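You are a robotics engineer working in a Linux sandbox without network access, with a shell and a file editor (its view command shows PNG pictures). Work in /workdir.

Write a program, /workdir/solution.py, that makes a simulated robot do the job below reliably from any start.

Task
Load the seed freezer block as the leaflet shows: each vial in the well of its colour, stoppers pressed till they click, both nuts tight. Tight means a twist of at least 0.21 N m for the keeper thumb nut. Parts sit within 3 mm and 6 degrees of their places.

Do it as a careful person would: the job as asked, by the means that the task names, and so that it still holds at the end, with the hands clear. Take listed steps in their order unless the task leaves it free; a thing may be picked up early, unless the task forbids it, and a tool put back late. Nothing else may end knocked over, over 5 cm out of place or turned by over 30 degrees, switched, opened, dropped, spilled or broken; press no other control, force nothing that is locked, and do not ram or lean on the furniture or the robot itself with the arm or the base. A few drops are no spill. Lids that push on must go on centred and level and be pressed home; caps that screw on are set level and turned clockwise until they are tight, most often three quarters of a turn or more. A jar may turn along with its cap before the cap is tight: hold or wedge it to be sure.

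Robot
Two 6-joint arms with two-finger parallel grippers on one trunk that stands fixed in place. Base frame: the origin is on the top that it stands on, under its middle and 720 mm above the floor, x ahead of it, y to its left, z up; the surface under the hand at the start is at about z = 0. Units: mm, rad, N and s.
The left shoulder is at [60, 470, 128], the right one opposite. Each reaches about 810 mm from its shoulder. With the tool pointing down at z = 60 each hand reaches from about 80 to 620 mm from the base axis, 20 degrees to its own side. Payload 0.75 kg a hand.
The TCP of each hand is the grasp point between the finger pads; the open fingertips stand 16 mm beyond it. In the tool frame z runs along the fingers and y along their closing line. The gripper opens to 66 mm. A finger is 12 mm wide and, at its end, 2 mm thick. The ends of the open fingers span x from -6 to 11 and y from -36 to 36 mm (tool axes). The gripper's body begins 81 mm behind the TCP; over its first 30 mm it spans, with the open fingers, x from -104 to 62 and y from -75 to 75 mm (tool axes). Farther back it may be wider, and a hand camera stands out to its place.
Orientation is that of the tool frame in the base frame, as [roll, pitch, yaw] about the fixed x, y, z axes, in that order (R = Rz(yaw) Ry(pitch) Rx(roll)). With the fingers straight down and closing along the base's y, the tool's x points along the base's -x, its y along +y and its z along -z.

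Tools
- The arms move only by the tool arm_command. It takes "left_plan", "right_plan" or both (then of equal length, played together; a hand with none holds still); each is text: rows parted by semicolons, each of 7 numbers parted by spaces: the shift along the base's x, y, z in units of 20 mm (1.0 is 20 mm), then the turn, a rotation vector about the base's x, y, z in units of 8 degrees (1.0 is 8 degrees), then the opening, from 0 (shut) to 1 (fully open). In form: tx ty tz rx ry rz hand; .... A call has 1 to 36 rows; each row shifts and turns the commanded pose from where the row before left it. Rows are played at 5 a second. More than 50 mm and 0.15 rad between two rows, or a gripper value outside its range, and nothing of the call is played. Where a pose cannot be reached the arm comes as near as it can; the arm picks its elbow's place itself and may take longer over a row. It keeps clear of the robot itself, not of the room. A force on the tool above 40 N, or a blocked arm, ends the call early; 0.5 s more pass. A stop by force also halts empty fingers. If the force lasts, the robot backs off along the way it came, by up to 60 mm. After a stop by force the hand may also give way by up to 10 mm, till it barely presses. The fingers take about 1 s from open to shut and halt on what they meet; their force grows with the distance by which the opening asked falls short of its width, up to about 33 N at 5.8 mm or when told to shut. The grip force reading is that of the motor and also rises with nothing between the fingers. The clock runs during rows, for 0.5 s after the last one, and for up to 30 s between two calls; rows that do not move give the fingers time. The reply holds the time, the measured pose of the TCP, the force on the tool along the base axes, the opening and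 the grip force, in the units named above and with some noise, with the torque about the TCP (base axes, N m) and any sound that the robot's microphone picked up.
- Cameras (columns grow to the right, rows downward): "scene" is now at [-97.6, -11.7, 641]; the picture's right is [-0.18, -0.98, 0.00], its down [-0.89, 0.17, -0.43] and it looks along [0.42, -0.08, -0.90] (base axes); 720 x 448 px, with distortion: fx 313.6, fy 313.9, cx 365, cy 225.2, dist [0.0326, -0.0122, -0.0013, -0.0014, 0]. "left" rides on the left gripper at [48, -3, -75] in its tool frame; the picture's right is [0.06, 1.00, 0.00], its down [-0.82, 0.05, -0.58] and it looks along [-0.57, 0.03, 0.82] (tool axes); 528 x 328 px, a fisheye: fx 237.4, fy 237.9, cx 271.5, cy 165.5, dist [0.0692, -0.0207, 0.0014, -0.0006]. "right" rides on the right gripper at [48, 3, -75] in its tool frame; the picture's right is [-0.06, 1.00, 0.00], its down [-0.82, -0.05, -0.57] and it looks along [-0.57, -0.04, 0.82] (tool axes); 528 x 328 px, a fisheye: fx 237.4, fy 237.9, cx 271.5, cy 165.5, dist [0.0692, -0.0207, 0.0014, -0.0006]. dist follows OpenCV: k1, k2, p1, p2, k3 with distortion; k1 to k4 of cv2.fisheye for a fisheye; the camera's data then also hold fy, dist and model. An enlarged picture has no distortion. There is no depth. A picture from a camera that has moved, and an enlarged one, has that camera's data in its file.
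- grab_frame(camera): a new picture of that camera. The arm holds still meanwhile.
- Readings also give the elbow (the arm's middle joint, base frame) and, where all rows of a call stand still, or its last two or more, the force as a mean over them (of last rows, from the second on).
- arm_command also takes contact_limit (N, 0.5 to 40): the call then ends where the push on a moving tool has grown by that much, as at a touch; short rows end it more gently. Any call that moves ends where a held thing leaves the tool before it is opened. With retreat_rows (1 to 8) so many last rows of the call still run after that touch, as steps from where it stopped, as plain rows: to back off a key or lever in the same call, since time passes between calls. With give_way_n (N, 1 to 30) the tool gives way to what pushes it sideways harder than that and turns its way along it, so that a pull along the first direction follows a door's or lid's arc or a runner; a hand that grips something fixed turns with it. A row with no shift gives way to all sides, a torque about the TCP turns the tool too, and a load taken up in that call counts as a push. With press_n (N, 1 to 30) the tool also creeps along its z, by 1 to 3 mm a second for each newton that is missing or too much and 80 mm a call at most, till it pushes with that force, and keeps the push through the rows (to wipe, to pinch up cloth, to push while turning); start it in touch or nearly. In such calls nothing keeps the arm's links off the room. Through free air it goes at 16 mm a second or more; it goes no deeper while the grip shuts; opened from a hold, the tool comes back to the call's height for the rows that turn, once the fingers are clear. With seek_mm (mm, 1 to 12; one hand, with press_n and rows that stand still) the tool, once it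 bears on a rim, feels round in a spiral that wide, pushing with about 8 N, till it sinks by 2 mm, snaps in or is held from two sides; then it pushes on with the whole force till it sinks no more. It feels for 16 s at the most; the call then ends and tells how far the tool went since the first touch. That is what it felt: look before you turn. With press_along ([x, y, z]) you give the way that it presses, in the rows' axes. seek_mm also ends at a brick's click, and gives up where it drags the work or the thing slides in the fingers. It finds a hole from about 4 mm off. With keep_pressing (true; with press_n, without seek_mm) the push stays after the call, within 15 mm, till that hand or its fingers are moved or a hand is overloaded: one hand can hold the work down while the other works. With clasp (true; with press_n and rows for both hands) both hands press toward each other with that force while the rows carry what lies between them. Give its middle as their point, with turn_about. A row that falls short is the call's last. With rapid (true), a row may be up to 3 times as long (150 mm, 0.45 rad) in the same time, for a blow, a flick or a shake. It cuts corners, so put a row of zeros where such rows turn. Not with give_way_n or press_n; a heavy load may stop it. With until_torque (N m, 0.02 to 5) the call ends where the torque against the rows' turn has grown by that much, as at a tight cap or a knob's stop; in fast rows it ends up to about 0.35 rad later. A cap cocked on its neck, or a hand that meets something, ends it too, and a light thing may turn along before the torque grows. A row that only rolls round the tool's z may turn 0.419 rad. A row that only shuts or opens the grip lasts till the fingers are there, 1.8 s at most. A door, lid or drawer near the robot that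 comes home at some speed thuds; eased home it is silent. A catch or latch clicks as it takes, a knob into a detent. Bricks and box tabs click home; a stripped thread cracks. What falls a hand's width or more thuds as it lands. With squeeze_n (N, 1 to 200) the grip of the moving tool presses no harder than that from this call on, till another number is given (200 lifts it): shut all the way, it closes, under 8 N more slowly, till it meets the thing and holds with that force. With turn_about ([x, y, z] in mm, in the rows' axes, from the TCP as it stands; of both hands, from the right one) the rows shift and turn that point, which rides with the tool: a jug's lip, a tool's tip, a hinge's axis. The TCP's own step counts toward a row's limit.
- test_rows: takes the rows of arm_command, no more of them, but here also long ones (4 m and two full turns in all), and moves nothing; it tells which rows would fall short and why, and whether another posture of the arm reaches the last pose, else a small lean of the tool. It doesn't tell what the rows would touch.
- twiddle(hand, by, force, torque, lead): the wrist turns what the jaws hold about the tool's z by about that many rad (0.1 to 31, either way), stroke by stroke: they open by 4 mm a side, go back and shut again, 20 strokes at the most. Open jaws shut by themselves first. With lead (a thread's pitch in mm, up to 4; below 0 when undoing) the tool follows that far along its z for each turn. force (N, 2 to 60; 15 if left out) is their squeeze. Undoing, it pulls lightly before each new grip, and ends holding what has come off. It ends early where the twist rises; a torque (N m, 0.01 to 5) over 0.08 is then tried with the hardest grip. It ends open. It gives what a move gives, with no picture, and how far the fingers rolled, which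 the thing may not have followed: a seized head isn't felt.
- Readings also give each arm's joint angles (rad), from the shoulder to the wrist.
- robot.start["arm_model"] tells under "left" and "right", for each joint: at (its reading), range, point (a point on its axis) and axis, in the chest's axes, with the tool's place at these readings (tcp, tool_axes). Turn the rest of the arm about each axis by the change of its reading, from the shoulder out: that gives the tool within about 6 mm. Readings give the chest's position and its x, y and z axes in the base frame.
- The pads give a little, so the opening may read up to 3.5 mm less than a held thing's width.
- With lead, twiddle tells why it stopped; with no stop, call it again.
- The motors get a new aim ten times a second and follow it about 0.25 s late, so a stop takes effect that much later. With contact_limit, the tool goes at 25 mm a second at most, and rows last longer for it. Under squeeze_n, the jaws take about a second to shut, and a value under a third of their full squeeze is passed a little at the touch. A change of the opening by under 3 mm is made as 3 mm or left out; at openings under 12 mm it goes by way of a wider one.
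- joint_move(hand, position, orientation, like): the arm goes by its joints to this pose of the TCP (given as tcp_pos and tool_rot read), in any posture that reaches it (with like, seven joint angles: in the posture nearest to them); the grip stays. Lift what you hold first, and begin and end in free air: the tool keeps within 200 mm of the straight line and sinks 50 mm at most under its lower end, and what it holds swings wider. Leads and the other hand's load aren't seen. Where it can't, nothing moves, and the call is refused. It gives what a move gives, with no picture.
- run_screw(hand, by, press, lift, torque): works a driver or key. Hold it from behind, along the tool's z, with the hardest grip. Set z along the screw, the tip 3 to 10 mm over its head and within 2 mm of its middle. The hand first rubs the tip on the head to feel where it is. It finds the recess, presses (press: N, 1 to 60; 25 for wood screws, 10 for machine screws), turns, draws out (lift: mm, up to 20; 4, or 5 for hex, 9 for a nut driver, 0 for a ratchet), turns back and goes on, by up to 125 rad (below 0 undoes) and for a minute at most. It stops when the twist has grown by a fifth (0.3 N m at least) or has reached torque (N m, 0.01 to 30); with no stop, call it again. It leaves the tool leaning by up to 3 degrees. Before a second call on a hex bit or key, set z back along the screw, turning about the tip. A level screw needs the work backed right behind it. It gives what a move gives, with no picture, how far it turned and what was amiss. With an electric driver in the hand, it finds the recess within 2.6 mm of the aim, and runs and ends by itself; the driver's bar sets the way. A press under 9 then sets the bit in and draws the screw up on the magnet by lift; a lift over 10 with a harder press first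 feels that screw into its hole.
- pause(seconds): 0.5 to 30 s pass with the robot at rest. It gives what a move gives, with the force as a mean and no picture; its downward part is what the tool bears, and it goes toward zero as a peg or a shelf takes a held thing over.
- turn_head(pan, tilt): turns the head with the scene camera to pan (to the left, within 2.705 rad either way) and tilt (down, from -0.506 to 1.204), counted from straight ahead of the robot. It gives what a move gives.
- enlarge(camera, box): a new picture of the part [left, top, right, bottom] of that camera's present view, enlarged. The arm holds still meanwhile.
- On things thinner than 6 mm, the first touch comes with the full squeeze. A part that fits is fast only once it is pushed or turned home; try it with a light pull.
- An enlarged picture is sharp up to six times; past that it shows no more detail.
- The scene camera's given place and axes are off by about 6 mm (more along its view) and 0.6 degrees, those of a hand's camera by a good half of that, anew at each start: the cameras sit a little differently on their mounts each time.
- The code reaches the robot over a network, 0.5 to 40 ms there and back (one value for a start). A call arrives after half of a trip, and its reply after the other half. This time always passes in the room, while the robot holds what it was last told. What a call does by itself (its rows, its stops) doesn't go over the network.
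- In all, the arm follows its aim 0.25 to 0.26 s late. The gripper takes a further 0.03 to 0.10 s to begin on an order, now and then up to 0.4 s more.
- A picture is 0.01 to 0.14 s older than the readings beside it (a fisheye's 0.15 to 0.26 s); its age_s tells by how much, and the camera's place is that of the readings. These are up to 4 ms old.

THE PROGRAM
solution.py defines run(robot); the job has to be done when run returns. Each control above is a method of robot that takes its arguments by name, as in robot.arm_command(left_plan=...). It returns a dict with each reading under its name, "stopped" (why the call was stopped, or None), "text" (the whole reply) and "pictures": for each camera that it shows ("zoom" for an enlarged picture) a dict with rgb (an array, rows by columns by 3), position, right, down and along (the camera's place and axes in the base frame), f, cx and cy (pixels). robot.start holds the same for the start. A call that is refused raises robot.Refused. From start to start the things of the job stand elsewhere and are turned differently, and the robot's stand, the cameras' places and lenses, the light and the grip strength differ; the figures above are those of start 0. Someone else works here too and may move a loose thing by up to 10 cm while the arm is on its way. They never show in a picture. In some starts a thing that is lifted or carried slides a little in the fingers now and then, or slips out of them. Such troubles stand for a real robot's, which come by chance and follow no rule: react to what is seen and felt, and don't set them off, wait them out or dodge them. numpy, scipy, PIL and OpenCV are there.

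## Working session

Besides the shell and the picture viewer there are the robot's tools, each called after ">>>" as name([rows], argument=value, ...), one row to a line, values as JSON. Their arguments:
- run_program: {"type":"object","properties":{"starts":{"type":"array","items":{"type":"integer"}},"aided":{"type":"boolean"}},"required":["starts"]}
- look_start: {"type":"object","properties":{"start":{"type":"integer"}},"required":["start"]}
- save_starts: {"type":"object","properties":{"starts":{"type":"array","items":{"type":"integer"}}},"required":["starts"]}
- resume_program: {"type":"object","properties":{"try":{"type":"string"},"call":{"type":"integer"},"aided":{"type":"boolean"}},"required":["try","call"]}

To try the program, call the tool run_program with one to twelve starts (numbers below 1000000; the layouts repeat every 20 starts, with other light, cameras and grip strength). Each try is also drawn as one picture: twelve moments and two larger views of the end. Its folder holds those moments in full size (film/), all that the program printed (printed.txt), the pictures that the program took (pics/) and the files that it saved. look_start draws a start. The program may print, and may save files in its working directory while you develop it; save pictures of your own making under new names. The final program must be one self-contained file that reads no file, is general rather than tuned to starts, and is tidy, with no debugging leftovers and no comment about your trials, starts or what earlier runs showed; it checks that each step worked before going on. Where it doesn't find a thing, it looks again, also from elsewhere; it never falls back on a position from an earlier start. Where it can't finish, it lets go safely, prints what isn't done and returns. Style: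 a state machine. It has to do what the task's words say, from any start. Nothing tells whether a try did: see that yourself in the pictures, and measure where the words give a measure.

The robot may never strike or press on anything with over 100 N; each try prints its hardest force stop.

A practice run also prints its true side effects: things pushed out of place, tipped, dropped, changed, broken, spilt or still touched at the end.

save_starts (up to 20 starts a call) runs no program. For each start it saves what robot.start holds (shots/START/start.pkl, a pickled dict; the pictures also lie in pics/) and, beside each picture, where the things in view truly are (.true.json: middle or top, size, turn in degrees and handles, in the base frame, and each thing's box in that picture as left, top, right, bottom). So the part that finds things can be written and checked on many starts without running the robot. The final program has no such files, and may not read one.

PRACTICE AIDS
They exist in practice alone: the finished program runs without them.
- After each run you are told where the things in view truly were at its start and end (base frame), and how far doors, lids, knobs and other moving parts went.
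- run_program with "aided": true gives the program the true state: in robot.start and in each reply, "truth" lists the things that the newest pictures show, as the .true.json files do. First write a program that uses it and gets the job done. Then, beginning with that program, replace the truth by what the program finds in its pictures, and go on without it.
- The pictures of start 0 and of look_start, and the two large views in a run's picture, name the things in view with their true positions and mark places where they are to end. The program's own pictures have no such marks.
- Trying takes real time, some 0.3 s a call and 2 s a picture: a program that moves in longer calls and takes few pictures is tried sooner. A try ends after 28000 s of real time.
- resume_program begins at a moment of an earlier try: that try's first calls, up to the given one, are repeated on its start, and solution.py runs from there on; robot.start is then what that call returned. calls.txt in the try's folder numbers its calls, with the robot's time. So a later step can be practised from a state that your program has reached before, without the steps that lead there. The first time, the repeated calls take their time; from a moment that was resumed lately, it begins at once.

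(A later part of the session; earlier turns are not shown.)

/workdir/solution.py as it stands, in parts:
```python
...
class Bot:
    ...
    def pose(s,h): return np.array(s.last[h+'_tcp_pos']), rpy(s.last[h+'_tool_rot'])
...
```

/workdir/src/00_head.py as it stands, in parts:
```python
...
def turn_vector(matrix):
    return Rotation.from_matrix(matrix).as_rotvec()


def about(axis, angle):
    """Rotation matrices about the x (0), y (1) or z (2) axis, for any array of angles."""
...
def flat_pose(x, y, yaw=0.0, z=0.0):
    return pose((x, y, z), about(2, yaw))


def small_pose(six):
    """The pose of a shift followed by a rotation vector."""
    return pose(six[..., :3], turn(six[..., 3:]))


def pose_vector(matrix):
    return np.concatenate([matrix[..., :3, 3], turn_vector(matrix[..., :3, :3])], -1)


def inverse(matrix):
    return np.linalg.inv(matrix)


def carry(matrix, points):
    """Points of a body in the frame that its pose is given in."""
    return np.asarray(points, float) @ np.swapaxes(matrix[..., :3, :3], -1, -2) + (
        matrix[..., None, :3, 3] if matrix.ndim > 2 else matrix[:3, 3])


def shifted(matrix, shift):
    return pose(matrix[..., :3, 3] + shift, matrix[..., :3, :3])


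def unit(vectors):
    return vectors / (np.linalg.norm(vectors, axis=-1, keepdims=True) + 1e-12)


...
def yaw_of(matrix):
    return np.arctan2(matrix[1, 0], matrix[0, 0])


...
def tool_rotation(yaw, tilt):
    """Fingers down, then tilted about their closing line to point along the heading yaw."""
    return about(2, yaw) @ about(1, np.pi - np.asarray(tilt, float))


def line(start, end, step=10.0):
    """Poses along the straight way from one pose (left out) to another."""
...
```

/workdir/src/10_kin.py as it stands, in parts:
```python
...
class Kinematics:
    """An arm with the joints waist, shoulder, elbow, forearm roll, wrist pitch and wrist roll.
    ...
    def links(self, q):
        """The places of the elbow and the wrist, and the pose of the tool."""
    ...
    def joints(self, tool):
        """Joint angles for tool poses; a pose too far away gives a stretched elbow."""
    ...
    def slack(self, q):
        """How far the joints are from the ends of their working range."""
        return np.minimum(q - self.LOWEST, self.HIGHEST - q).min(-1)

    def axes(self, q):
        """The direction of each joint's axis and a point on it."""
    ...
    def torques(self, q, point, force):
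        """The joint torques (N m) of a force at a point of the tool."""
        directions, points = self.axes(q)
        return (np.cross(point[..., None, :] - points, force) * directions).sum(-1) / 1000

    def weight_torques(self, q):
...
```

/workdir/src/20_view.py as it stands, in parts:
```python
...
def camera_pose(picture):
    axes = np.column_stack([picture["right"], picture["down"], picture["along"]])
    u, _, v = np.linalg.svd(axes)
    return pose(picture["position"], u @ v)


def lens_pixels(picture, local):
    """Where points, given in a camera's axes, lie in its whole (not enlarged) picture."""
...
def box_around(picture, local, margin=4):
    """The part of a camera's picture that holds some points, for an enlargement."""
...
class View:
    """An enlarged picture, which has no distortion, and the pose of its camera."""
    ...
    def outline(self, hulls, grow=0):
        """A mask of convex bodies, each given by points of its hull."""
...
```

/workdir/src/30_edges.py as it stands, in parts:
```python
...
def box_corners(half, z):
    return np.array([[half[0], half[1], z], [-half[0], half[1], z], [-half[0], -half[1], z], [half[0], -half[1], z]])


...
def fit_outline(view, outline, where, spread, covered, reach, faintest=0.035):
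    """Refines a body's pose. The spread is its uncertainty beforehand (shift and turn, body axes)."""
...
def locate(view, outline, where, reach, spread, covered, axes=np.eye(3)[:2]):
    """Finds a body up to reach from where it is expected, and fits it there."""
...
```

```bash
cd /workdir; cat > src/40_arm.py <<'EOF'
# ---------------------------------------------------------------- the arms

FULL_OPENING = 66.0

# A joint stands still while its command is within this band of it (friction).
LAG_LOW = np.array([-0.003, -0.021, -0.010, -0.003, -0.0045, -0.003])
LAG_HIGH = np.array([0.003, 0.011, 0.008, 0.003, 0.0045, 0.003])
STIFFNESS = np.array([90.0, 115.0, 215.0, 35.0, 70.0, 14.0])    # N m / rad


def finger_hulls(width):
    """The corners of the two fingers, in the tool's axes."""
    sections = ((16.0, -4.0, 9.0, 2.5), (-42.0, -18.0, 22.0, 27.0), (-70.0, -18.0, 22.0, 27.0))
    return [np.array([(x, side * (width / 2 + y), z) for z, back, front, thick in sections
                      for x in (back, front) for y in (0, thick)]) for side in (-1, 1)]


class Arm:
    """Moves one arm by its true tool pose, which is the reading corrected by the calibration."""

    # Calibration: joint offsets (6), give of the joints under their load (6), camera mount (6).
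    USUAL = np.zeros(18)
    SPREAD = np.array([0.012, 0.012, 0.015, 0.035, 0.035, 0.035,
                       1e-5, 0.003, 0.003, 0.01, 0.01, 1e-5,
                       2.5, 2.5, 2.5, 0.006, 0.006, 0.006])

    def __init__(self, robot, side):
        self.robot, self.side, self.reply = robot, side, robot.start
        self.kin = Kinematics(robot.start["arm_model"][side], robot.start["chest position"])
        self.lens = robot.start["pictures"][side]
        self.mount = inverse(self.reading()) @ camera_pose(self.lens)
        self.errors = self.USUAL.copy()
        self.aim = self.motors()
        self.opening = self.read("grip_width")
        self.heard = []

    # readings

    def read(self, name):
        return self.reply[f"{self.side}_{name}"]

    def reading(self):
        return pose(self.read("tcp_pos"), Rotation.from_euler("xyz", self.read("tool_rot")).as_matrix())

    def motors(self):
        return self.kin.joints(self.reading())

    def motor_torques(self):
        q = self.motors()
        wrist = self.kin.links(q)[1]
        return -self.kin.torques(q, wrist, np.array(self.read("wrist_force"))) - self.kin.axes(q)[0] @ self.read("torque")

    # calibration

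    def joint_errors(self, q, errors):
        return errors[:6] + errors[6:12] * self.kin.weight_torques(q)

    def true_tool(self, motors):
        return self.kin.tool(motors + self.joint_errors(motors, self.errors))

    def true_camera(self, motors, errors):
        return self.kin.tool(motors + self.joint_errors(motors, errors)) @ self.mount @ small_pose(errors[12:])

    def camera_mount(self):
        return self.mount @ small_pose(self.errors[12:])

    def tool(self):
        return self.true_tool(self.motors())

    def motors_for(self, tool):
        q = self.kin.joints(tool)
        return q - self.joint_errors(q - self.joint_errors(q, self.errors), self.errors)

    # pictures

    def look(self, points):
        """An enlarged picture of some points. The view also has the motors' angles and the tool's pose."""
        local = carry(inverse(self.tool() @ self.camera_mount()), points)
        picture = self.robot.enlarge(camera=self.side, box=box_around(self.lens, local))["pictures"]["zoom"]
        motors = self.kin.joints(camera_pose(picture) @ inverse(self.mount))
        view = View(picture, self.true_camera(motors, self.errors))
        view.motors, view.tool = motors, self.true_tool(motors)
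        view.covered = view.outline([carry(view.tool, hull) for hull in finger_hulls(self.read("grip_width"))], 3)
        return view

    # motion

    def call(self, control, **arguments):
        self.reply = getattr(self.robot, control)(**arguments)
        return self.reply["stopped"]

    def play(self, aims, **options):
        """Plays commands, given as motor angles, one a row. Returns why it was stopped, if it was."""
        rows, last = [], self.kin.tool(self.aim)
        for tool in self.kin.tool(np.array(aims)):
            step = np.r_[tool[:3, 3] - last[:3, 3], turn_vector(tool[:3, :3] @ last[:3, :3].T)]
            parts = int(max(np.linalg.norm(step[:3]) / 49, np.linalg.norm(step[3:]) / 0.145)) + 1
            row = np.r_[step[:3] / parts / 20, np.degrees(step[3:]) / parts / 8, self.opening / FULL_OPENING]
            rows += [" ".join(f"{v:.5f}" for v in row)] * parts
            last = tool
        for first in range(0, len(rows), 36):
            stopped = self.call("arm_command", **{f"{self.side}_plan": "; ".join(rows[first:first + 36])}, **options)
            if stopped:
                self.feel_aim()
                return stopped
        self.aim = np.array(aims[-1])
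        return None

    def feel_aim(self):
        """Tells the command from the motors' torques, after the robot has set it by itself."""
        self.aim = self.motors() + self.motor_torques() / STIFFNESS * [0, 1, 1, 1, 1, 0]

    def led(self, tools):
        """Commands that lead each joint through the poses by as much as its friction holds it back."""
        q = self.motors()
        lag, aims = np.clip(self.aim - q, LAG_LOW, LAG_HIGH), []
        for goal in self.motors_for(tools):
            lag = np.clip(lag + 20 * (goal - q), LAG_LOW, LAG_HIGH)
            aims.append(goal + lag)
            q = goal
        return aims, lag

    def follow(self, tools, **options):
        """Goes through poses in free air."""
        aims, lag = self.led(tools)
        stopped = self.play(aims + aims[-1:], **options)
        if not stopped:
            self.aim = self.motors() + lag
        return stopped

    def settle(self, goal, tolerance=0.5, tries=3):
        """Comes to a pose with every joint last moved the way that it goes in a descent from there."""
        q = self.motors_for(goal)
        down = self.motors_for(shifted(goal, -15 * UP)) - q
        way = np.where(np.abs(down) > 0.0015, np.sign(down), 1.0)
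        lag = np.where(way > 0, LAG_HIGH, LAG_LOW)
        for _ in range(tries):
            back = way * 1.35 * (LAG_HIGH - LAG_LOW)
            stopped = self.play([q + lag - share * back for share in (1, 1, 0.3, 0.08, 0, 0)])
            if stopped:
                return stopped
            self.aim = self.motors() + lag
            miss = self.tool()[:3, 3] - goal[:3, 3]
            if np.linalg.norm(miss[:2]) < tolerance and abs(miss[2]) < 2.5 * tolerance:
                break
        return None

    def open_to(self, width, **options):
        self.opening = float(np.clip(width, 0, FULL_OPENING))
        return self.play([self.aim], **options)


EOF
cat > src/45_calib.py <<'EOF'
class Calibration:
    """Fits the arms' errors, the scene camera's pose and the block's pose to all views of the rings."""

    SCENE_SPREAD = np.array([5.0, 5.0, 7.0, 0.009, 0.009, 0.009])
    SLOP = np.diag(np.array([0.35, 0.35, 0.35, 0.002, 0.002, 0.002]) ** 2)

    def __init__(self, arms):
        self.arms = list(arms)
        self.scene_error = np.zeros(6)
        self.block_places = []      # x, y and yaw; one more whenever the block turns out to have moved
        self.sightings = {source: [] for source in (*self.arms, "scene")}

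    @property
    def block(self):
        return flat_pose(*self.block_places[-1])

    def new_block_place(self, where):
        self.block_places.append(np.array([where[0, 3], where[1, 3], yaw_of(where)]))

    def add(self, source, told, view, fit):
        """A sighting of the block. Told are an arm's motor angles, or the scene camera's given pose."""
        spread = np.linalg.inv(fit.information + 1e-4 * np.eye(6)) + self.SLOP
        self.sightings[source].append((told, inverse(view.camera) @ fit.pose, len(self.block_places) - 1,
                                       np.linalg.inv(np.linalg.cholesky(spread))))

    def misses(self, source, errors, places):
        if not self.sightings[source]:
            return np.zeros((0, 6))
        told, seen, place, whiten = (np.array(column) for column in zip(*self.sightings[source]))
        cameras = told @ small_pose(errors) if source == "scene" else source.true_camera(told, errors)
        x, y, yaw = places[place].T
        blocks = pose(np.column_stack([x, y, 0 * x]), about(2, yaw))
        return (whiten @ pose_vector(inverse(blocks) @ cameras @ seen)[..., None])[..., 0]

    def solve(self):
        sources = [*self.arms, "scene"]
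        values = np.concatenate([*(arm.errors for arm in self.arms), self.scene_error, *self.block_places])
        usual = np.concatenate([*(arm.USUAL for arm in self.arms), np.zeros(6), *self.block_places])
        spread = np.concatenate([*(arm.SPREAD for arm in self.arms), self.SCENE_SPREAD,
                                 np.tile([200.0, 200.0, 2.0], len(self.block_places))])

        def all_misses(v):
            *errors, places = np.split(v, [18, 36, 42])
            return np.vstack([self.misses(s, e, places.reshape(-1, 3)) for s, e in zip(sources, errors)])

        for _ in range(3):
            misses = all_misses(values)
            weights = np.repeat(1 / np.sqrt(1 + (misses ** 2).sum(1) / 30), 6)
            slopes = np.column_stack([(all_misses(values + 1e-3 * step) - misses).ravel() / 1e-3 * weights
                                      for step in np.diag(spread)])
            values = values - spread * np.linalg.solve(
                slopes.T @ slopes + np.eye(len(values)), slopes.T @ (misses.ravel() * weights) + (values - usual) / spread)
        self.arms[0].errors, self.arms[1].errors, self.scene_error, places = np.split(values, [18, 36, 42])
        self.block_places = list(places.reshape(-1, 3))


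def calibration_poses(arm, block, count):
    """Poses above the studs' height from which the hand camera sees the rings, chosen to tell the most."""
    random = np.random.default_rng(0)
    centre, n = block[:3, 3] + BLOCK_TOP * UP, 3000
    places = centre + np.column_stack([random.uniform(-220, 220, (n, 2)), random.uniform(120, 190, n)])
    heading = np.arctan2(*(places - arm.kin.shoulder)[:, 1::-1].T)
    rotations = (about(2, heading) @ about(0, random.uniform(-0.25, 0.25, n))
                 @ about(1, np.pi - random.uniform(-0.15, 0.45, n)) @ about(2, random.uniform(-2.4, 2.4, n)))
    tools = pose(places, rotations)
    q = arm.kin.joints(tools)
    rings = carry(block, [(*well, BLOCK_TOP) for well in WELLS.values()])
    local = carry(inverse(tools @ arm.mount), rings)
    pixels = lens_pixels(arm.lens, local) / arm.lens["rgb"].shape[1::-1]
    distance = np.linalg.norm(local.mean(1), axis=1)
    good = ((arm.kin.slack(q) > 0.05) & (q[:, 2] > 0.7) & (np.abs(pixels[..., 0] - 0.5) < 0.3).all(1)
            & (pixels[..., 1] > 0.03).all(1) & (pixels[..., 1] < 0.62).all(1) & (distance < 330)
            & (places[:, 0] < 480) & (np.hypot(*places[:, :2].T) > 185))
    q, tools, distance = q[good], tools[good], distance[good]
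    cameras = arm.true_camera(q, arm.USUAL)
    slopes = np.stack([pose_vector(inverse(block) @ arm.true_camera(q, arm.USUAL + 1e-3 * step) @ inverse(cameras) @ block)
                       for step in np.diag(arm.SPREAD)], -1) / 1e-3
    slopes /= np.array([0.4, 0.4, 0.5, 0.005, 0.005, 0.003])[:, None] * (distance / 200)[:, None, None] ** 2
    gains, known, chosen = np.swapaxes(slopes, 1, 2) @ slopes, np.eye(len(arm.SPREAD)), []
    for _ in range(min(count, len(q))):
        chosen.append(np.linalg.slogdet(known + gains)[1].argmax())
        known = known + gains[chosen[-1]]
    return tools[sorted(chosen, key=lambda i: q[i, 5])]


EOF
cat > dev/hooks.py <<'EOF'
# ---- development only
import pickle as _pickle, time as _time
np.set_printoptions(precision=2, suppress=True, linewidth=170)
_LOG=[]
def dbg(*a):
    with open('dbg.txt','a') as f: print(*a,file=f)
class Spy:
    def __init__(s,r): s._r=r; s.start=r.start; s.Refused=r.Refused; s.n=0; s.truth=r.start.get('truth'); s.t=0
    def __getattr__(s,name):
        fn=getattr(s._r,name)
        def call(**k):
            r=fn(**k); s.n+=1
            if r.get('truth'): s.truth=r['truth']
            s.t=r.get('t',s.t)
            _LOG.append((s.n,name,k,{a:v for a,v in r.items() if a!='pictures'}))
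            return r
        return call
def save_log(r):
    _pickle.dump(_LOG,open('calls.pkl','wb')); _pickle.dump(r.start,open('start.pkl','wb'))
def joint_line(arm,tool,step=0.09):
    q0,q1=arm.kin.joints(arm.tool()),arm.kin.joints(tool)
    n=int(np.ceil((np.abs(q1-q0)*[1.4,1.4,1.2,1,1,0.8]).max()/step))+1
    return arm.kin.tool(q0+np.arange(1,n+1)[:,None]/n*(q1-q0))
def park(arm):
    return arm.follow(joint_line(arm,pose((290,arm.kin.shoulder[1],230),tool_rotation(0,0))))
def true_block(robot):
    b=[t for t in robot.truth if 'block' in t['name']][0]; return flat_pose(*b['centre'][:2],np.radians(b['yaw']))
def ring_points(block): return carry(block,box_corners((100,55),BLOCK_TOP))
def sight(arm,cal,reach=30):
    v=arm.look(ring_points(cal.block))
    f=locate(v,block_outline,cal.block,reach,[10,10,10,.07,.07,.07],v.covered)
    f=fit_outline(v,block_outline,f.pose,[10,10,10,.07,.07,.07],v.covered,4)
    return v,f
EOF
cat > build.sh <<'EOF'
#!/bin/bash
# usage: build.sh [experiment.py]
cd /workdir; cat src/*.py > solution.py
if [ -n "$1" ]; then cat dev/hooks.py "$@" >> solution.py; fi
python3 -m py_compile solution.py
EOF
chmod +x build.sh
cat > dev/e1.py <<'EOF'
def run(robot):
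    robot=Spy(robot); arms=[Arm(robot,s) for s in('left','right')]; cal=Calibration(arms)
    cal.new_block_place(true_block(robot)); D=[]
    for a in arms: park(a)
    for a in arms:
        P=calibration_poses(a,cal.block,16)
        for T in list(P[::2])+list(P[1::2][::-1]):
            st=a.follow(joint_line(a,T)); miss=a.tool()[:3,3]-T[:3,3]; rd=a.reading()
            v,f=sight(a,cal)
            D.append((a.side,'cal',v.motors,inverse(v.camera)@f.pose,f.information,f.share,rd,a.motor_torques(),robot.n))
            dbg(a.side,st,'miss',miss,'blk',pose_vector(inverse(cal.block)@f.pose)*[1,1,1,57,57,57],'%.2f'%f.share,f.count)
            if f.share>.6: cal.add(a,v.motors,v,f); cal.solve()
        c=cal.block[:3,3]; d=unit((c-a.kin.shoulder)*[1,1,0]); r=min(520,np.linalg.norm((c-a.kin.shoulder)[:2])-10)
        G=pose(a.kin.shoulder*[1,1,0]+d*r+[0,0,140],tool_rotation(np.arctan2(d[1],d[0]),0.05))
        a.follow(joint_line(a,G)); rng=np.random.default_rng(0)
        for i in range(14):
            T=shifted(G,rng.normal(size=3)*2)
            if i<8: a.settle(T,tries=1)
            else: a.follow(line(a.tool(),shifted(G,rng.normal(size=3)*6),5))
            miss=a.tool()[:3,3]-T[:3,3]; rd=a.reading()
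            v,f=sight(a,cal,8)
            D.append((a.side,'fine',v.motors,inverse(v.camera)@f.pose,f.information,f.share,rd,a.motor_torques(),robot.n))
            dbg(a.side,'settle miss',miss,'pic-read',v.tool[:3,3]-a.tool()[:3,3],'blk',pose_vector(inverse(cal.block)@f.pose)*[1,1,1,57,57,57],'%.2f'%f.share,f.count)
        park(a); dbg(a.errors*([57]*6+[1000]*6+[1]*3+[57]*3))
    _pickle.dump(D,open('D.pkl','wb')); save_log(robot)
EOF
./build.sh dev/e1.py
```

```text
(no output)
```

>>> run_program(starts=[1,8,15], aided=true)

```text
start 1: the program ran to its end; ended at 168 s after 127 calls; force stops 0; side effects: none; picture: runs/009_start1/film.png
truly, at the start (base frame, mm): seed freezer block middle [292.0, 41.0, 50.0], turned -79.0 degrees; seed vial middle [66.0, 309.0, 31.0], turned 163.0 degrees; seed vial middle [466.0, 238.0, 31.0], turned 131.0 degrees; seed vial middle [383.0, 329.0, 31.0], turned 84.0 degrees; seed vial middle [433.0, 141.0, 31.0], turned -2.0 degrees; seed vial middle [143.0, 160.0, 31.0], turned -109.0 degrees; seed vial middle [445.0, 187.0, 31.0], turned 68.0 degrees; seed vial middle [264.0, 487.0, 31.0], turned 171.0 degrees; silica gel cartridge middle [429.0, 66.0, 36.0], turned -144.0 degrees; keeper plate middle [431.0, -99.0, 12.0], turned 89.0 degrees; stopper middle [118.0, 72.0, 10.0], turned -9.0 degrees; stopper middle [289.0, -370.0, 10.0], turned 23.0 degrees; stopper middle [23.0, -311.0, 10.0], turned -18.0 degrees; stopper middle [289.0, -204.0, 10.0], turned -128.0 degrees; stopper middle [292.0, -307.0, 10.0], turned -174.0 degrees; stopper middle [129.0, -205.0, 10.0], turned 106.0 degrees
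truly, at the end (base frame, mm): seed freezer block middle [292.0, 41.0, 50.0], turned -79.0 degrees; seed vial middle [66.0, 309.0, 31.0], turned 163.0 degrees; seed vial middle [466.0, 238.0, 31.0], turned 131.0 degrees; seed vial middle [383.0, 329.0, 31.0], turned 84.0 degrees; seed vial middle [433.0, 141.0, 31.0], turned -2.0 degrees; seed vial middle [143.0, 160.0, 31.0], turned -109.0 degrees; seed vial middle [445.0, 187.0, 31.0], turned 68.0 degrees; seed vial middle [264.0, 487.0, 31.0], turned 171.0 degrees; silica gel cartridge middle [429.0, 66.0, 36.0], turned -144.0 degrees; keeper plate middle [431.0, -99.0, 12.0], turned 89.0 degrees; stopper middle [118.0, 72.0, 10.0], turned -9.0 degrees; stopper middle [289.0, -370.0, 10.0], turned 23.0 degrees; stopper middle [23.0, -311.0, 10.0], turned -18.0 degrees; stopper middle [289.0, -204.0, 10.0], turned -128.0 degrees; stopper middle [292.0, -307.0, 10.0], turned -174.0 degrees; stopper middle [129.0, -205.0, 10.0], turned 106.0 degrees

start 8: the program ran to its end; ended at 171 s after 127 calls; force stops 0; side effects: none; picture: runs/009_start8/film.png
truly, at the start (base frame, mm): seed freezer block middle [189.0, -10.0, 50.0], turned 114.0 degrees; seed vial middle [554.0, 127.0, 31.0], turned -8.0 degrees; seed vial middle [343.0, 48.0, 31.0], turned -82.0 degrees; seed vial middle [533.0, 56.0, 31.0], turned -76.0 degrees; seed vial middle [348.0, 96.0, 31.0], turned -158.0 degrees; seed vial middle [462.0, 370.0, 31.0], turned -63.0 degrees; seed vial middle [464.0, 310.0, 31.0], turned -163.0 degrees; seed vial middle [520.0, 222.0, 31.0], turned 156.0 degrees; silica gel cartridge middle [398.0, 346.0, 36.0], turned -11.0 degrees; keeper plate middle [526.0, -153.0, 12.0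], turned 98.0 degrees; stopper middle [392.0, -103.0, 10.0], turned 140.0 degrees; stopper middle [233.0, -264.0, 10.0], turned -68.0 degrees; stopper middle [428.0, -429.0, 10.0], turned -35.0 degrees; stopper middle [380.0, -284.0, 10.0], turned -92.0 degrees; stopper middle [514.0, -365.0, 10.0], turned -129.0 degrees; stopper middle [137.0, -209.0, 10.0], turned -85.0 degrees
truly, at the end (base frame, mm): seed freezer block middle [189.0, -10.0, 50.0], turned 114.0 degrees; seed vial middle [554.0, 127.0, 31.0], turned -8.0 degrees; seed vial middle [343.0, 48.0, 31.0], turned -82.0 degrees; seed vial middle [533.0, 56.0, 31.0], turned -76.0 degrees; seed vial middle [348.0, 96.0, 31.0], turned -158.0 degrees; seed vial middle [462.0, 370.0, 31.0], turned -63.0 degrees; seed vial middle [464.0, 310.0, 31.0], turned -163.0 degrees; seed vial middle [520.0, 222.0, 31.0], turned 156.0 degrees; silica gel cartridge middle [398.0, 346.0, 36.0], turned -11.0 degrees; keeper plate middle [526.0, -153.0, 12.0], turned 98.0 degrees; stopper middle [392.0, -103.0, 10.0], turned 140.0 degrees; stopper middle [233.0, -264.0, 10.0], turned -68.0 degrees; stopper middle [428.0, -429.0, 10.0], turned -35.0 degrees; stopper middle [380.0, -284.0, 10.0], turned -92.0 degrees; stopper middle [514.0, -365.0, 10.0], turned -129.0 degrees; stopper middle [137.0, -209.0, 10.0], turned -85.0 degrees

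start 15: the program ran to its end; ended at 164 s after 127 calls; force stops 0; side effects: none; picture: runs/009_start15/film.png
truly, at the start (base frame, mm): seed freezer block middle [375.0, -22.0, 50.0], turned 0.0 degrees; seed vial middle [424.0, 324.0, 31.0], turned 131.0 degrees; seed vial middle [388.0, 142.0, 31.0], turned -123.0 degrees; seed vial middle [477.0, 113.0, 31.0], turned 7.0 degrees; seed vial middle [472.0, 328.0, 31.0], turned -166.0 degrees; seed vial middle [480.0, 68.0, 31.0], turned 1.0 degrees; seed vial middle [309.0, 433.0, 31.0], turned -100.0 degrees; seed vial middle [156.0, 40.0, 31.0], turned 43.0 degrees; silica gel cartridge middle [371.0, 81.0, 36.0], turned 92.0 degrees; keeper plate middle [496.0, -288.0, 12.0], turned 5.0 degrees; stopper middle [123.0, -63.0, 10.0], turned 31.0 degrees; stopper middle [118.0, -113.0, 10.0], turned 174.0 degrees; stopper middle [337.0, -180.0, 10.0], turned 134.0 degrees; stopper middle [305.0, -370.0, 10.0], turned 72.0 degrees; stopper middle [337.0, 129.0, 10.0], turned 61.0 degrees; stopper middle [463.0, -181.0, 10.0], turned 33.0 degrees
truly, at the end (base frame, mm): seed freezer block middle [375.0, -22.0, 50.0], turned 0.0 degrees; seed vial middle [424.0, 324.0, 31.0], turned 131.0 degrees; seed vial middle [388.0, 142.0, 31.0], turned -123.0 degrees; seed vial middle [477.0, 113.0, 31.0], turned 7.0 degrees; seed vial middle [472.0, 328.0, 31.0], turned -166.0 degrees; seed vial middle [480.0, 68.0, 31.0], turned 1.0 degrees; seed vial middle [309.0, 433.0, 31.0], turned -100.0 degrees; seed vial middle [156.0, 40.0, 31.0], turned 43.0 degrees; silica gel cartridge middle [371.0, 81.0, 36.0], turned 92.0 degrees; keeper plate middle [496.0, -288.0, 12.0], turned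 5.0 degrees; stopper middle [123.0, -63.0, 10.0], turned 31.0 degrees; stopper middle [118.0, -113.0, 10.0], turned 174.0 degrees; stopper middle [337.0, -180.0, 10.0], turned 134.0 degrees; stopper middle [305.0, -370.0, 10.0], turned 72.0 degrees; stopper middle [337.0, 129.0, 10.0], turned 61.0 degrees; stopper middle [463.0, -181.0, 10.0], turned 33.0 degrees
```

```bash
cd /workdir; cat runs/009_start1/dbg.txt
```

```text
left None miss [ 4.45  0.3  -9.57] blk [-5.99 -5.08  7.85 -1.66 -0.12  1.3 ] 0.95 321
left None miss [-2.98 -0.23 -3.53] blk [-0.33 -0.56  0.33 -0.26  0.06  0.  ] 0.94 343
left None miss [0.81 1.34 4.46] blk [-0.14  0.9  -0.18  0.59 -0.48  0.17] 0.96 295
left None miss [ 0.68 -0.95  1.23] blk [-0.61  3.23 -1.15  0.29  0.32  0.03] 1.00 346
left None miss [-0.37  1.24  4.11] blk [ 1.24 -0.35  1.34 -0.57 -0.06 -0.31] 0.98 370
left None miss [ 0.66 -1.12 -5.8 ] blk [-0.57  1.53 -0.28  0.26 -0.02  0.09] 0.97 370
left None miss [ 0.07  0.31 -5.6 ] blk [-0.71  0.44  0.19  0.09 -0.01  0.1 ] 0.97 364
left None miss [-0.35  0.57  7.63] blk [ 0.04 -0.03  0.15 -0.03  0.01  0.07] 1.00 384
left None miss [-0.81 -0.46 -0.66] blk [ 0.09 -0.08 -0.06 -0.    0.02  0.04] 1.00 376
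left None miss [ 0.79 -2.12  0.34] blk [-0.36  0.72  0.04  0.   -0.17 -0.02] 0.97 330
left None miss [ 0.06  1.86 -5.85] blk [ 0.37 -0.13  0.2  -0.06 -0.16  0.07] 0.97 361
left None miss [-0.06 -0.38  9.39] blk [ 0.12  0.08  0.27 -0.3   0.06 -0.07] 0.98 377
left None miss [-1.21 -0.9  -2.91] blk [-0.28 -0.11 -0.4  -0.52  0.13 -0.04] 0.97 372
left None miss [ 3.1  -1.67 -1.25] blk [ 1.02 -0.02 -0.34 -0.03 -0.    0.43] 0.99 359
left None miss [-1.77  2.96  0.93] blk [-0.18 -0.08 -0.17 -0.02 -0.02  0.05] 0.97 320
left None miss [ 0.34 -0.71 -0.89] blk [ 0.05  0.23  0.09 -0.31  0.08 -0.03] 0.94 344
left settle miss [1.22 0.   0.02] pic-read [-0.37  1.43  0.2 ] blk [-0.68 -0.19 -0.23 -0.34  0.19 -0.02] 0.97 350
left settle miss [-0.03  0.2   0.75] pic-read [-0.42  1.08  0.3 ] blk [-0.7  -0.17 -0.02 -0.33  0.21 -0.  ] 0.98 356
left settle miss [-1.47  0.9  -0.79] pic-read [-0.68  0.98  0.09] blk [-0.53 -0.57 -0.22 -0.32  0.17 -0.02] 0.98 351
left settle miss [0.21 0.43 2.72] pic-read [-0.13  1.59  0.35] blk [-0.88 -0.11 -0.04 -0.33  0.2  -0.02] 0.98 357
left settle miss [ 1.88 -0.42 -1.52] pic-read [-0.39  1.3   0.03] blk [-0.51 -0.   -0.24 -0.25  0.16 -0.02] 0.98 360
left settle miss [-0.88  0.09  1.05] pic-read [-0.52  1.22  0.26] blk [-0.64 -0.21 -0.15 -0.31  0.17 -0.01] 0.98 358
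left settle miss [ 0.74  0.01 -0.47] pic-read [-0.75  1.51  0.07] blk [-0.9  -0.47 -0.04 -0.26  0.18 -0.02] 0.98 353
left settle miss [-0.45 -0.02  0.86] pic-read [-0.61  1.25  0.02] blk [-0.59 -0.06 -0.21 -0.36  0.19 -0.01] 0.98 353
left settle miss [-8.25 -3.83 -0.04] pic-read [-0.47  1.16  0.18] blk [-0.58 -0.23  0.09 -0.3   0.14 -0.02] 0.97 356
left settle miss [ 5.3  -0.43  3.81] pic-read [-0.27  1.17  0.33] blk [-0.49  0.09  0.28 -0.34  0.15 -0.  ] 0.97 346
left settle miss [10.26 -5.68  9.02] pic-read [-0.3   1.15 -0.06] blk [-0.57 -0.01  0.03 -0.38  0.18 -0.03] 0.94 321
left settle miss [-4.86  7.4   8.84] pic-read [-0.19  1.29  0.24] blk [-0.85 -0.06 -0.01 -0.31  0.12 -0.02] 0.98 360
left settle miss [-10.    -3.94   6.2 ] pic-read [-0.43  1.52  0.41] blk [-0.58 -0.19  0.25 -0.34  0.17  0.  ] 0.97 356
left settle miss [ 6.32 -7.01 -3.82] pic-read [-0.28  1.25  0.11] blk [-0.47  0.03  0.14 -0.37  0.19 -0.01] 0.99 345
[ 0.    0.98  0.03  1.46 -0.79  0.56  0.   -0.51 -0.66  3.42 11.03 -0.   -4.12 -2.33  1.03 -0.   -0.05  0.06]
right None miss [-0.55 -0.53 -7.29] blk [ 6.25 -3.5  -0.59 -0.6  -0.54 -0.36] 0.97 373
right None miss [ 0.74  0.28 -2.4 ] blk [-0.73 -1.29 -0.62 -0.13  0.21 -0.1 ] 0.97 373
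right None miss [ 0.07 -1.12 -6.78] blk [ 0.52 -0.02 -0.13  0.12 -0.07  0.04] 0.98 374
right None miss [-0.85  0.02  4.75] blk [ 2.42  2.9   1.41 -0.08 -0.13 -0.2 ] 1.00 370
right None miss [0.95 2.29 8.84] blk [-3.52 -1.54  1.49 -0.36  0.46  0.09] 1.00 384
right None miss [ 0.5  -1.72 -5.12] blk [ 0.64 -0.55 -0.09 -0.07  0.15 -0.08] 0.98 374
right None miss [-0.54 -0.53 -6.45] blk [-0.55 -0.1  -0.17  0.02  0.14 -0.09] 1.00 365
right None miss [-0.47  2.21  5.17] blk [-0.52  1.68  1.41 -0.09  0.02 -0.28] 1.00 216
right None miss [-0.86 -1.24 -3.71] blk [ 0.15 -0.34 -0.12 -0.67  0.06  0.06] 1.00 227
right None miss [0.52 1.64 0.12] blk [-0.43  0.46  0.28 -0.46  0.07  0.07] 1.00 214
right None miss [-0.18 -2.07 -1.11] blk [ 0.99 -0.89 -0.31 -0.19  0.06  0.06] 0.99 374
right None miss [ 0.88 -0.42  0.81] blk [ 0.21 -0.16 -0.38 -0.25 -0.09  0.09] 1.00 384
right None miss [-0.2  -0.43  0.35] blk [ 0.2  -0.38 -0.04 -0.21 -0.14  0.01] 1.00 384
right None miss [-0.26 -3.94 -0.63] blk [ 0.17 -0.47  0.16 -0.3   0.05  0.19] 1.00 358
right None miss [0.6  4.87 3.81] blk [ 0.16 -0.2   0.08 -0.14 -0.05  0.09] 0.99 380
right None miss [ 1.33 -0.53 -2.44] blk [ 1.1   0.06  0.46 -0.05  0.03  0.11] 0.97 374
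right settle miss [-0.99 -1.38 -7.4 ] pic-read [-1.54 -0.29 -0.31] blk [ 0.25 -0.36 -0.21 -0.13  0.27  0.01] 0.98 363
right settle miss [0.86 0.83 1.72] pic-read [-1.74 -0.07 -0.23] blk [ 0.33 -0.2  -0.69 -0.17  0.23 -0.  ] 0.97 361
right settle miss [ 0.17 -0.76  4.85] pic-read [-1.79 -0.08 -0.32] blk [ 0.36 -0.4  -0.35 -0.16  0.23  0.01] 0.97 358
right settle miss [-0.33 -0.97 -2.03] pic-read [-1.63 -0.11 -0.18] blk [ 0.09 -0.35 -0.07 -0.16  0.25  0.06] 0.98 367
right settle miss [ 0.67  0.41 -0.06] pic-read [-1.52  0.08 -0.12] blk [ 0.1  -0.45 -0.98 -0.22  0.2   0.04] 0.98 369
right settle miss [-0.88  0.26 -0.02] pic-read [-1.61 -0.13 -0.32] blk [ 0.12 -0.54 -0.55 -0.2   0.27  0.01] 0.98 367
right settle miss [-0.17  1.26  0.95] pic-read [-1.44 -0.1  -0.04] blk [ 0.13 -0.13 -0.57 -0.16  0.24  0.01] 0.97 359
right settle miss [ 0.26 -1.43 -5.21] pic-read [-1.63 -0.12 -0.26] blk [ 0.26 -0.28 -0.08 -0.15  0.27  0.05] 0.98 360
right settle miss [-7.57 -1.97  2.63] pic-read [-1.71  0.05  0.03] blk [ 0.13 -0.32 -0.02 -0.16  0.27  0.01] 0.98 373
right settle miss [5.94 0.26 9.19] pic-read [-1.65  0.11 -0.25] blk [ 0.04 -0.15 -0.07 -0.19  0.24  0.05] 0.98 361
right settle miss [10.32 -7.99  3.44] pic-read [-1.58 -0.27 -0.61] blk [ 0.39 -0.23 -0.62 -0.15  0.28  0.04] 1.00 363
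right settle miss [-4.39  9.27 15.56] pic-read [-1.64  0.2  -0.26] blk [-0.17 -0.24  0.   -0.16  0.24 -0.03] 0.96 363
right settle miss [-11.12  -3.61  -4.28] pic-read [-1.63 -0.13 -0.09] blk [ 0.12 -0.31 -0.67 -0.15  0.3   0.02] 0.98 378
right settle miss [ 7.23 -7.58 -4.33] pic-read [-1.7  -0.12 -0.2 ] blk [ 0.38  0.26 -0.51 -0.1   0.31  0.05] 1.00 367
[ 0.13  0.94 -0.37 -0.56 -1.35  0.33  0.   -0.43  0.05  9.91 17.97 -0.    0.75  3.8  -1.68 -0.36  0.08  0.06]
```

```bash
cd /workdir && ls -la . src dev runs && cat build.sh && cat src/00_head.py
```

```text
.:
total 88
drwxr-xr-x 10 agent agent  4096 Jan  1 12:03 .
drwxr-xr-x 22 root  root   4096 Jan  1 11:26 ..
drwxr-xr-x  2 agent agent  4096 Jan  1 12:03 __pycache__
-rwxr-xr-x  1 agent agent   182 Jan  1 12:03 build.sh
drwxr-xr-x  2 agent agent  4096 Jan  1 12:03 dev
drwxr-xr-x  2 agent agent  4096 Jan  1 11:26 pics
drwxr-xr-x 14 agent agent  4096 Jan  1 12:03 runs
drwxr-xr-x 22 agent agent  4096 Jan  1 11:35 shots
-rw-r--r--  1 agent agent 36945 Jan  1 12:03 solution.py
drwxr-xr-x  2 agent agent  4096 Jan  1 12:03 src
drwxr-xr-x  3 agent agent  4096 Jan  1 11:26 start0
drwxr-xr-x  2 agent agent  4096 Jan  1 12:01 tmp

dev:
total 32
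drwxr-xr-x  2 agent agent 4096 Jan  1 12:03 .
drwxr-xr-x 10 agent agent 4096 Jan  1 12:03 ..
-rw-r--r--  1 agent agent 2250 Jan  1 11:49 base0.py
-rw-r--r--  1 agent agent 1301 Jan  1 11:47 cam0.py
-rw-r--r--  1 agent agent 1682 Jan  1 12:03 e1.py
-rw-r--r--  1 agent agent 1538 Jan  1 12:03 hooks.py
-rw-r--r--  1 agent agent  435 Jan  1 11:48 kin0.py
-rw-r--r--  1 agent agent 3093 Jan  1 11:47 ring0.py

runs:
total 56
drwxr-xr-x 14 agent agent 4096 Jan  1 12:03 .
drwxr-xr-x 10 agent agent 4096 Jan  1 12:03 ..
drwxr-xr-x  3 agent agent 4096 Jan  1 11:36 002_start1
drwxr-xr-x  4 agent agent 4096 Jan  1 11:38 003_start2
drwxr-xr-x  4 agent agent 4096 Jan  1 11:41 004_start2
drwxr-xr-x  4 agent agent 4096 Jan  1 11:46 005_start13
drwxr-xr-x  4 agent agent 4096 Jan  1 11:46 005_start17
drwxr-xr-x  4 agent agent 4096 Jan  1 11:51 006_start2
drwxr-xr-x  4 agent agent 4096 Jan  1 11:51 006_start6
drwxr-xr-x  4 agent agent 4096 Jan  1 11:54 007_start2
drwxr-xr-x  4 agent agent 4096 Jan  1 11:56 008_start2
drwxr-xr-x  4 agent agent 4096 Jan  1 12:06 009_start1
drwxr-xr-x  4 agent agent 4096 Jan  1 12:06 009_start15
drwxr-xr-x  4 agent agent 4096 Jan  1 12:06 009_start8

src:
total 52
drwxr-xr-x  2 agent agent  4096 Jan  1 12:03 .
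drwxr-xr-x 10 agent agent  4096 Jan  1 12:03 ..
-rw-r--r--  1 agent agent  4643 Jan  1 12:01 00_head.py
-rw-r--r--  1 agent agent  3563 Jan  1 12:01 10_kin.py
-rw-r--r--  1 agent agent  3566 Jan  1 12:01 20_view.py
-rw-r--r--  1 agent agent 10556 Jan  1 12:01 30_edges.py
-rw-r--r--  1 agent agent  6504 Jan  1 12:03 40_arm.py
-rw-r--r--  1 agent agent  4893 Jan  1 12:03 45_calib.py
#!/bin/bash
# usage: build.sh [experiment.py]
cd /workdir; cat src/*.py > solution.py
if [ -n "$1" ]; then cat dev/hooks.py "$@" >> solution.py; fi
python3 -m py_compile solution.py
"""Loads the seed freezer block in the order of its leaflet.

The scene camera finds the things. Each arm calibrates itself on the coloured
rings of the block, and its hand camera then guides every grasp and every fit.
A state machine (class Job) moves one part at a time and checks it in place.

Units are mm, rad, N and s. A pose is a 4 x 4 matrix in the base frame.
"""
from dataclasses import dataclass, field

import cv2
import numpy as np
from scipy import ndimage
from scipy.spatial.transform import Rotation

# ---------------------------------------------------------------- the parts

BLOCK_HALF = np.array([127.0, 58.0])
BLOCK_TOP = 24.0
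WELL_FLOOR = 6.0
RING_RADIUS = 19.5
WELLS = {"purple": (-69, 24), "orange": (-23, 24), "pink": (23, 24), "white": (69, 24),
         "red": (-69, -24), "blue": (-23, -24), "yellow": (23, -24), "green": (69, -24)}
PRINTED = {"purple": (100, 65, 120), "orange": (205, 105, 45), "pink": (200, 120, 135),
           "white": (205, 200, 185), "red": (165, 50, 45), "blue": (56, 84, 130),
           "yellow": (205, 165, 48), "green": (72, 115, 58)}
STUDS = ((-112.0, 0.0), (112.0, 0.0))
STUD_SHOULDER = 80.0
STUD_TOP = 99.5
VIAL_HEIGHT = 62.0
LABEL_SPAN = (18.0, 54.0)
PLATE_HALF = np.array([127.0, 39.0])
PLATE_THICKNESS = 5.0
HANDLE_HALF = np.array([35.0, 7.0])
RACK_HALF = np.array([95.0, 50.0])
RACK_TOP = 20.0

# Round parts as stacks of cylinders: (radius, lower end, upper end).
SHAPES = {"vial": ((12.0, 0.0, VIAL_HEIGHT),),
          "cartridge": ((12.0, 0.0, 72.5),),
          "stopper": ((8.7, 0.0, 9.0), (12.8, 9.0, 19.0)),
          "nut": ((7.0, 0.0, 5.0), (14.0, 5.0, 15.0))}
HEIGHTS = {"plate": 23.0, **{kind: shape[-1][2] for kind, shape in SHAPES.items()}}

UP = np.array([0.0, 0.0, 1.0])


class Trouble(Exception):
    """A step went wrong in a way that a fresh look and a new attempt may mend."""


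# ---------------------------------------------------------------- geometry

def turn(vector):
    """Rotation matrices from rotation vectors."""
    return Rotation.from_rotvec(vector).as_matrix()


def turn_vector(matrix):
    return Rotation.from_matrix(matrix).as_rotvec()


def about(axis, angle):
    """Rotation matrices about the x (0), y (1) or z (2) axis, for any array of angles."""
    angle = np.asarray(angle, float)
    i, j = (axis + 1) % 3, (axis + 2) % 3
    matrix = np.zeros(angle.shape + (3, 3))
    matrix[..., axis, axis] = 1
    matrix[..., i, i] = matrix[..., j, j] = np.cos(angle)
    matrix[..., j, i] = np.sin(angle)
    matrix[..., i, j] = -np.sin(angle)
    return matrix


def pose(position=(0, 0, 0), rotation=np.eye(3)):
    position, rotation = np.asarray(position, float), np.asarray(rotation, float)
    matrix = np.zeros(np.broadcast_shapes(position.shape[:-1], rotation.shape[:-2]) + (4, 4))
    matrix[..., :3, :3] = rotation
    matrix[..., :3, 3] = position
    matrix[..., 3, 3] = 1
    return matrix


def flat_pose(x, y, yaw=0.0, z=0.0):
    return pose((x, y, z), about(2, yaw))


def small_pose(six):
    """The pose of a shift followed by a rotation vector."""
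    return pose(six[..., :3], turn(six[..., 3:]))


def pose_vector(matrix):
    return np.concatenate([matrix[..., :3, 3], turn_vector(matrix[..., :3, :3])], -1)


def inverse(matrix):
    return np.linalg.inv(matrix)


def carry(matrix, points):
    """Points of a body in the frame that its pose is given in."""
    return np.asarray(points, float) @ np.swapaxes(matrix[..., :3, :3], -1, -2) + (
        matrix[..., None, :3, 3] if matrix.ndim > 2 else matrix[:3, 3])


def shifted(matrix, shift):
    return pose(matrix[..., :3, 3] + shift, matrix[..., :3, :3])


def unit(vectors):
    return vectors / (np.linalg.norm(vectors, axis=-1, keepdims=True) + 1e-12)


def wrap(angle):
    return (angle + np.pi) % (2 * np.pi) - np.pi


def yaw_of(matrix):
    return np.arctan2(matrix[1, 0], matrix[0, 0])


def lean_of(matrix):
    """The angle between a body's axis and the vertical."""
    return np.arccos(np.clip(matrix[2, 2], -1, 1))


def tool_rotation(yaw, tilt):
    """Fingers down, then tilted about their closing line to point along the heading yaw."""
    return about(2, yaw) @ about(1, np.pi - np.asarray(tilt, float))


def line(start, end, step=10.0):
    """Poses along the straight way from one pose (left out) to another."""
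    shift = end[:3, 3] - start[:3, 3]
    spin = turn_vector(end[:3, :3] @ start[:3, :3].T)
    count = max(1, int(np.ceil(max(np.linalg.norm(shift), 200 * np.linalg.norm(spin)) / step)))
    share = np.arange(1, count + 1)[:, None] / count
    return pose(start[:3, 3] + share * shift, turn(share * spin) @ start[:3, :3])
```

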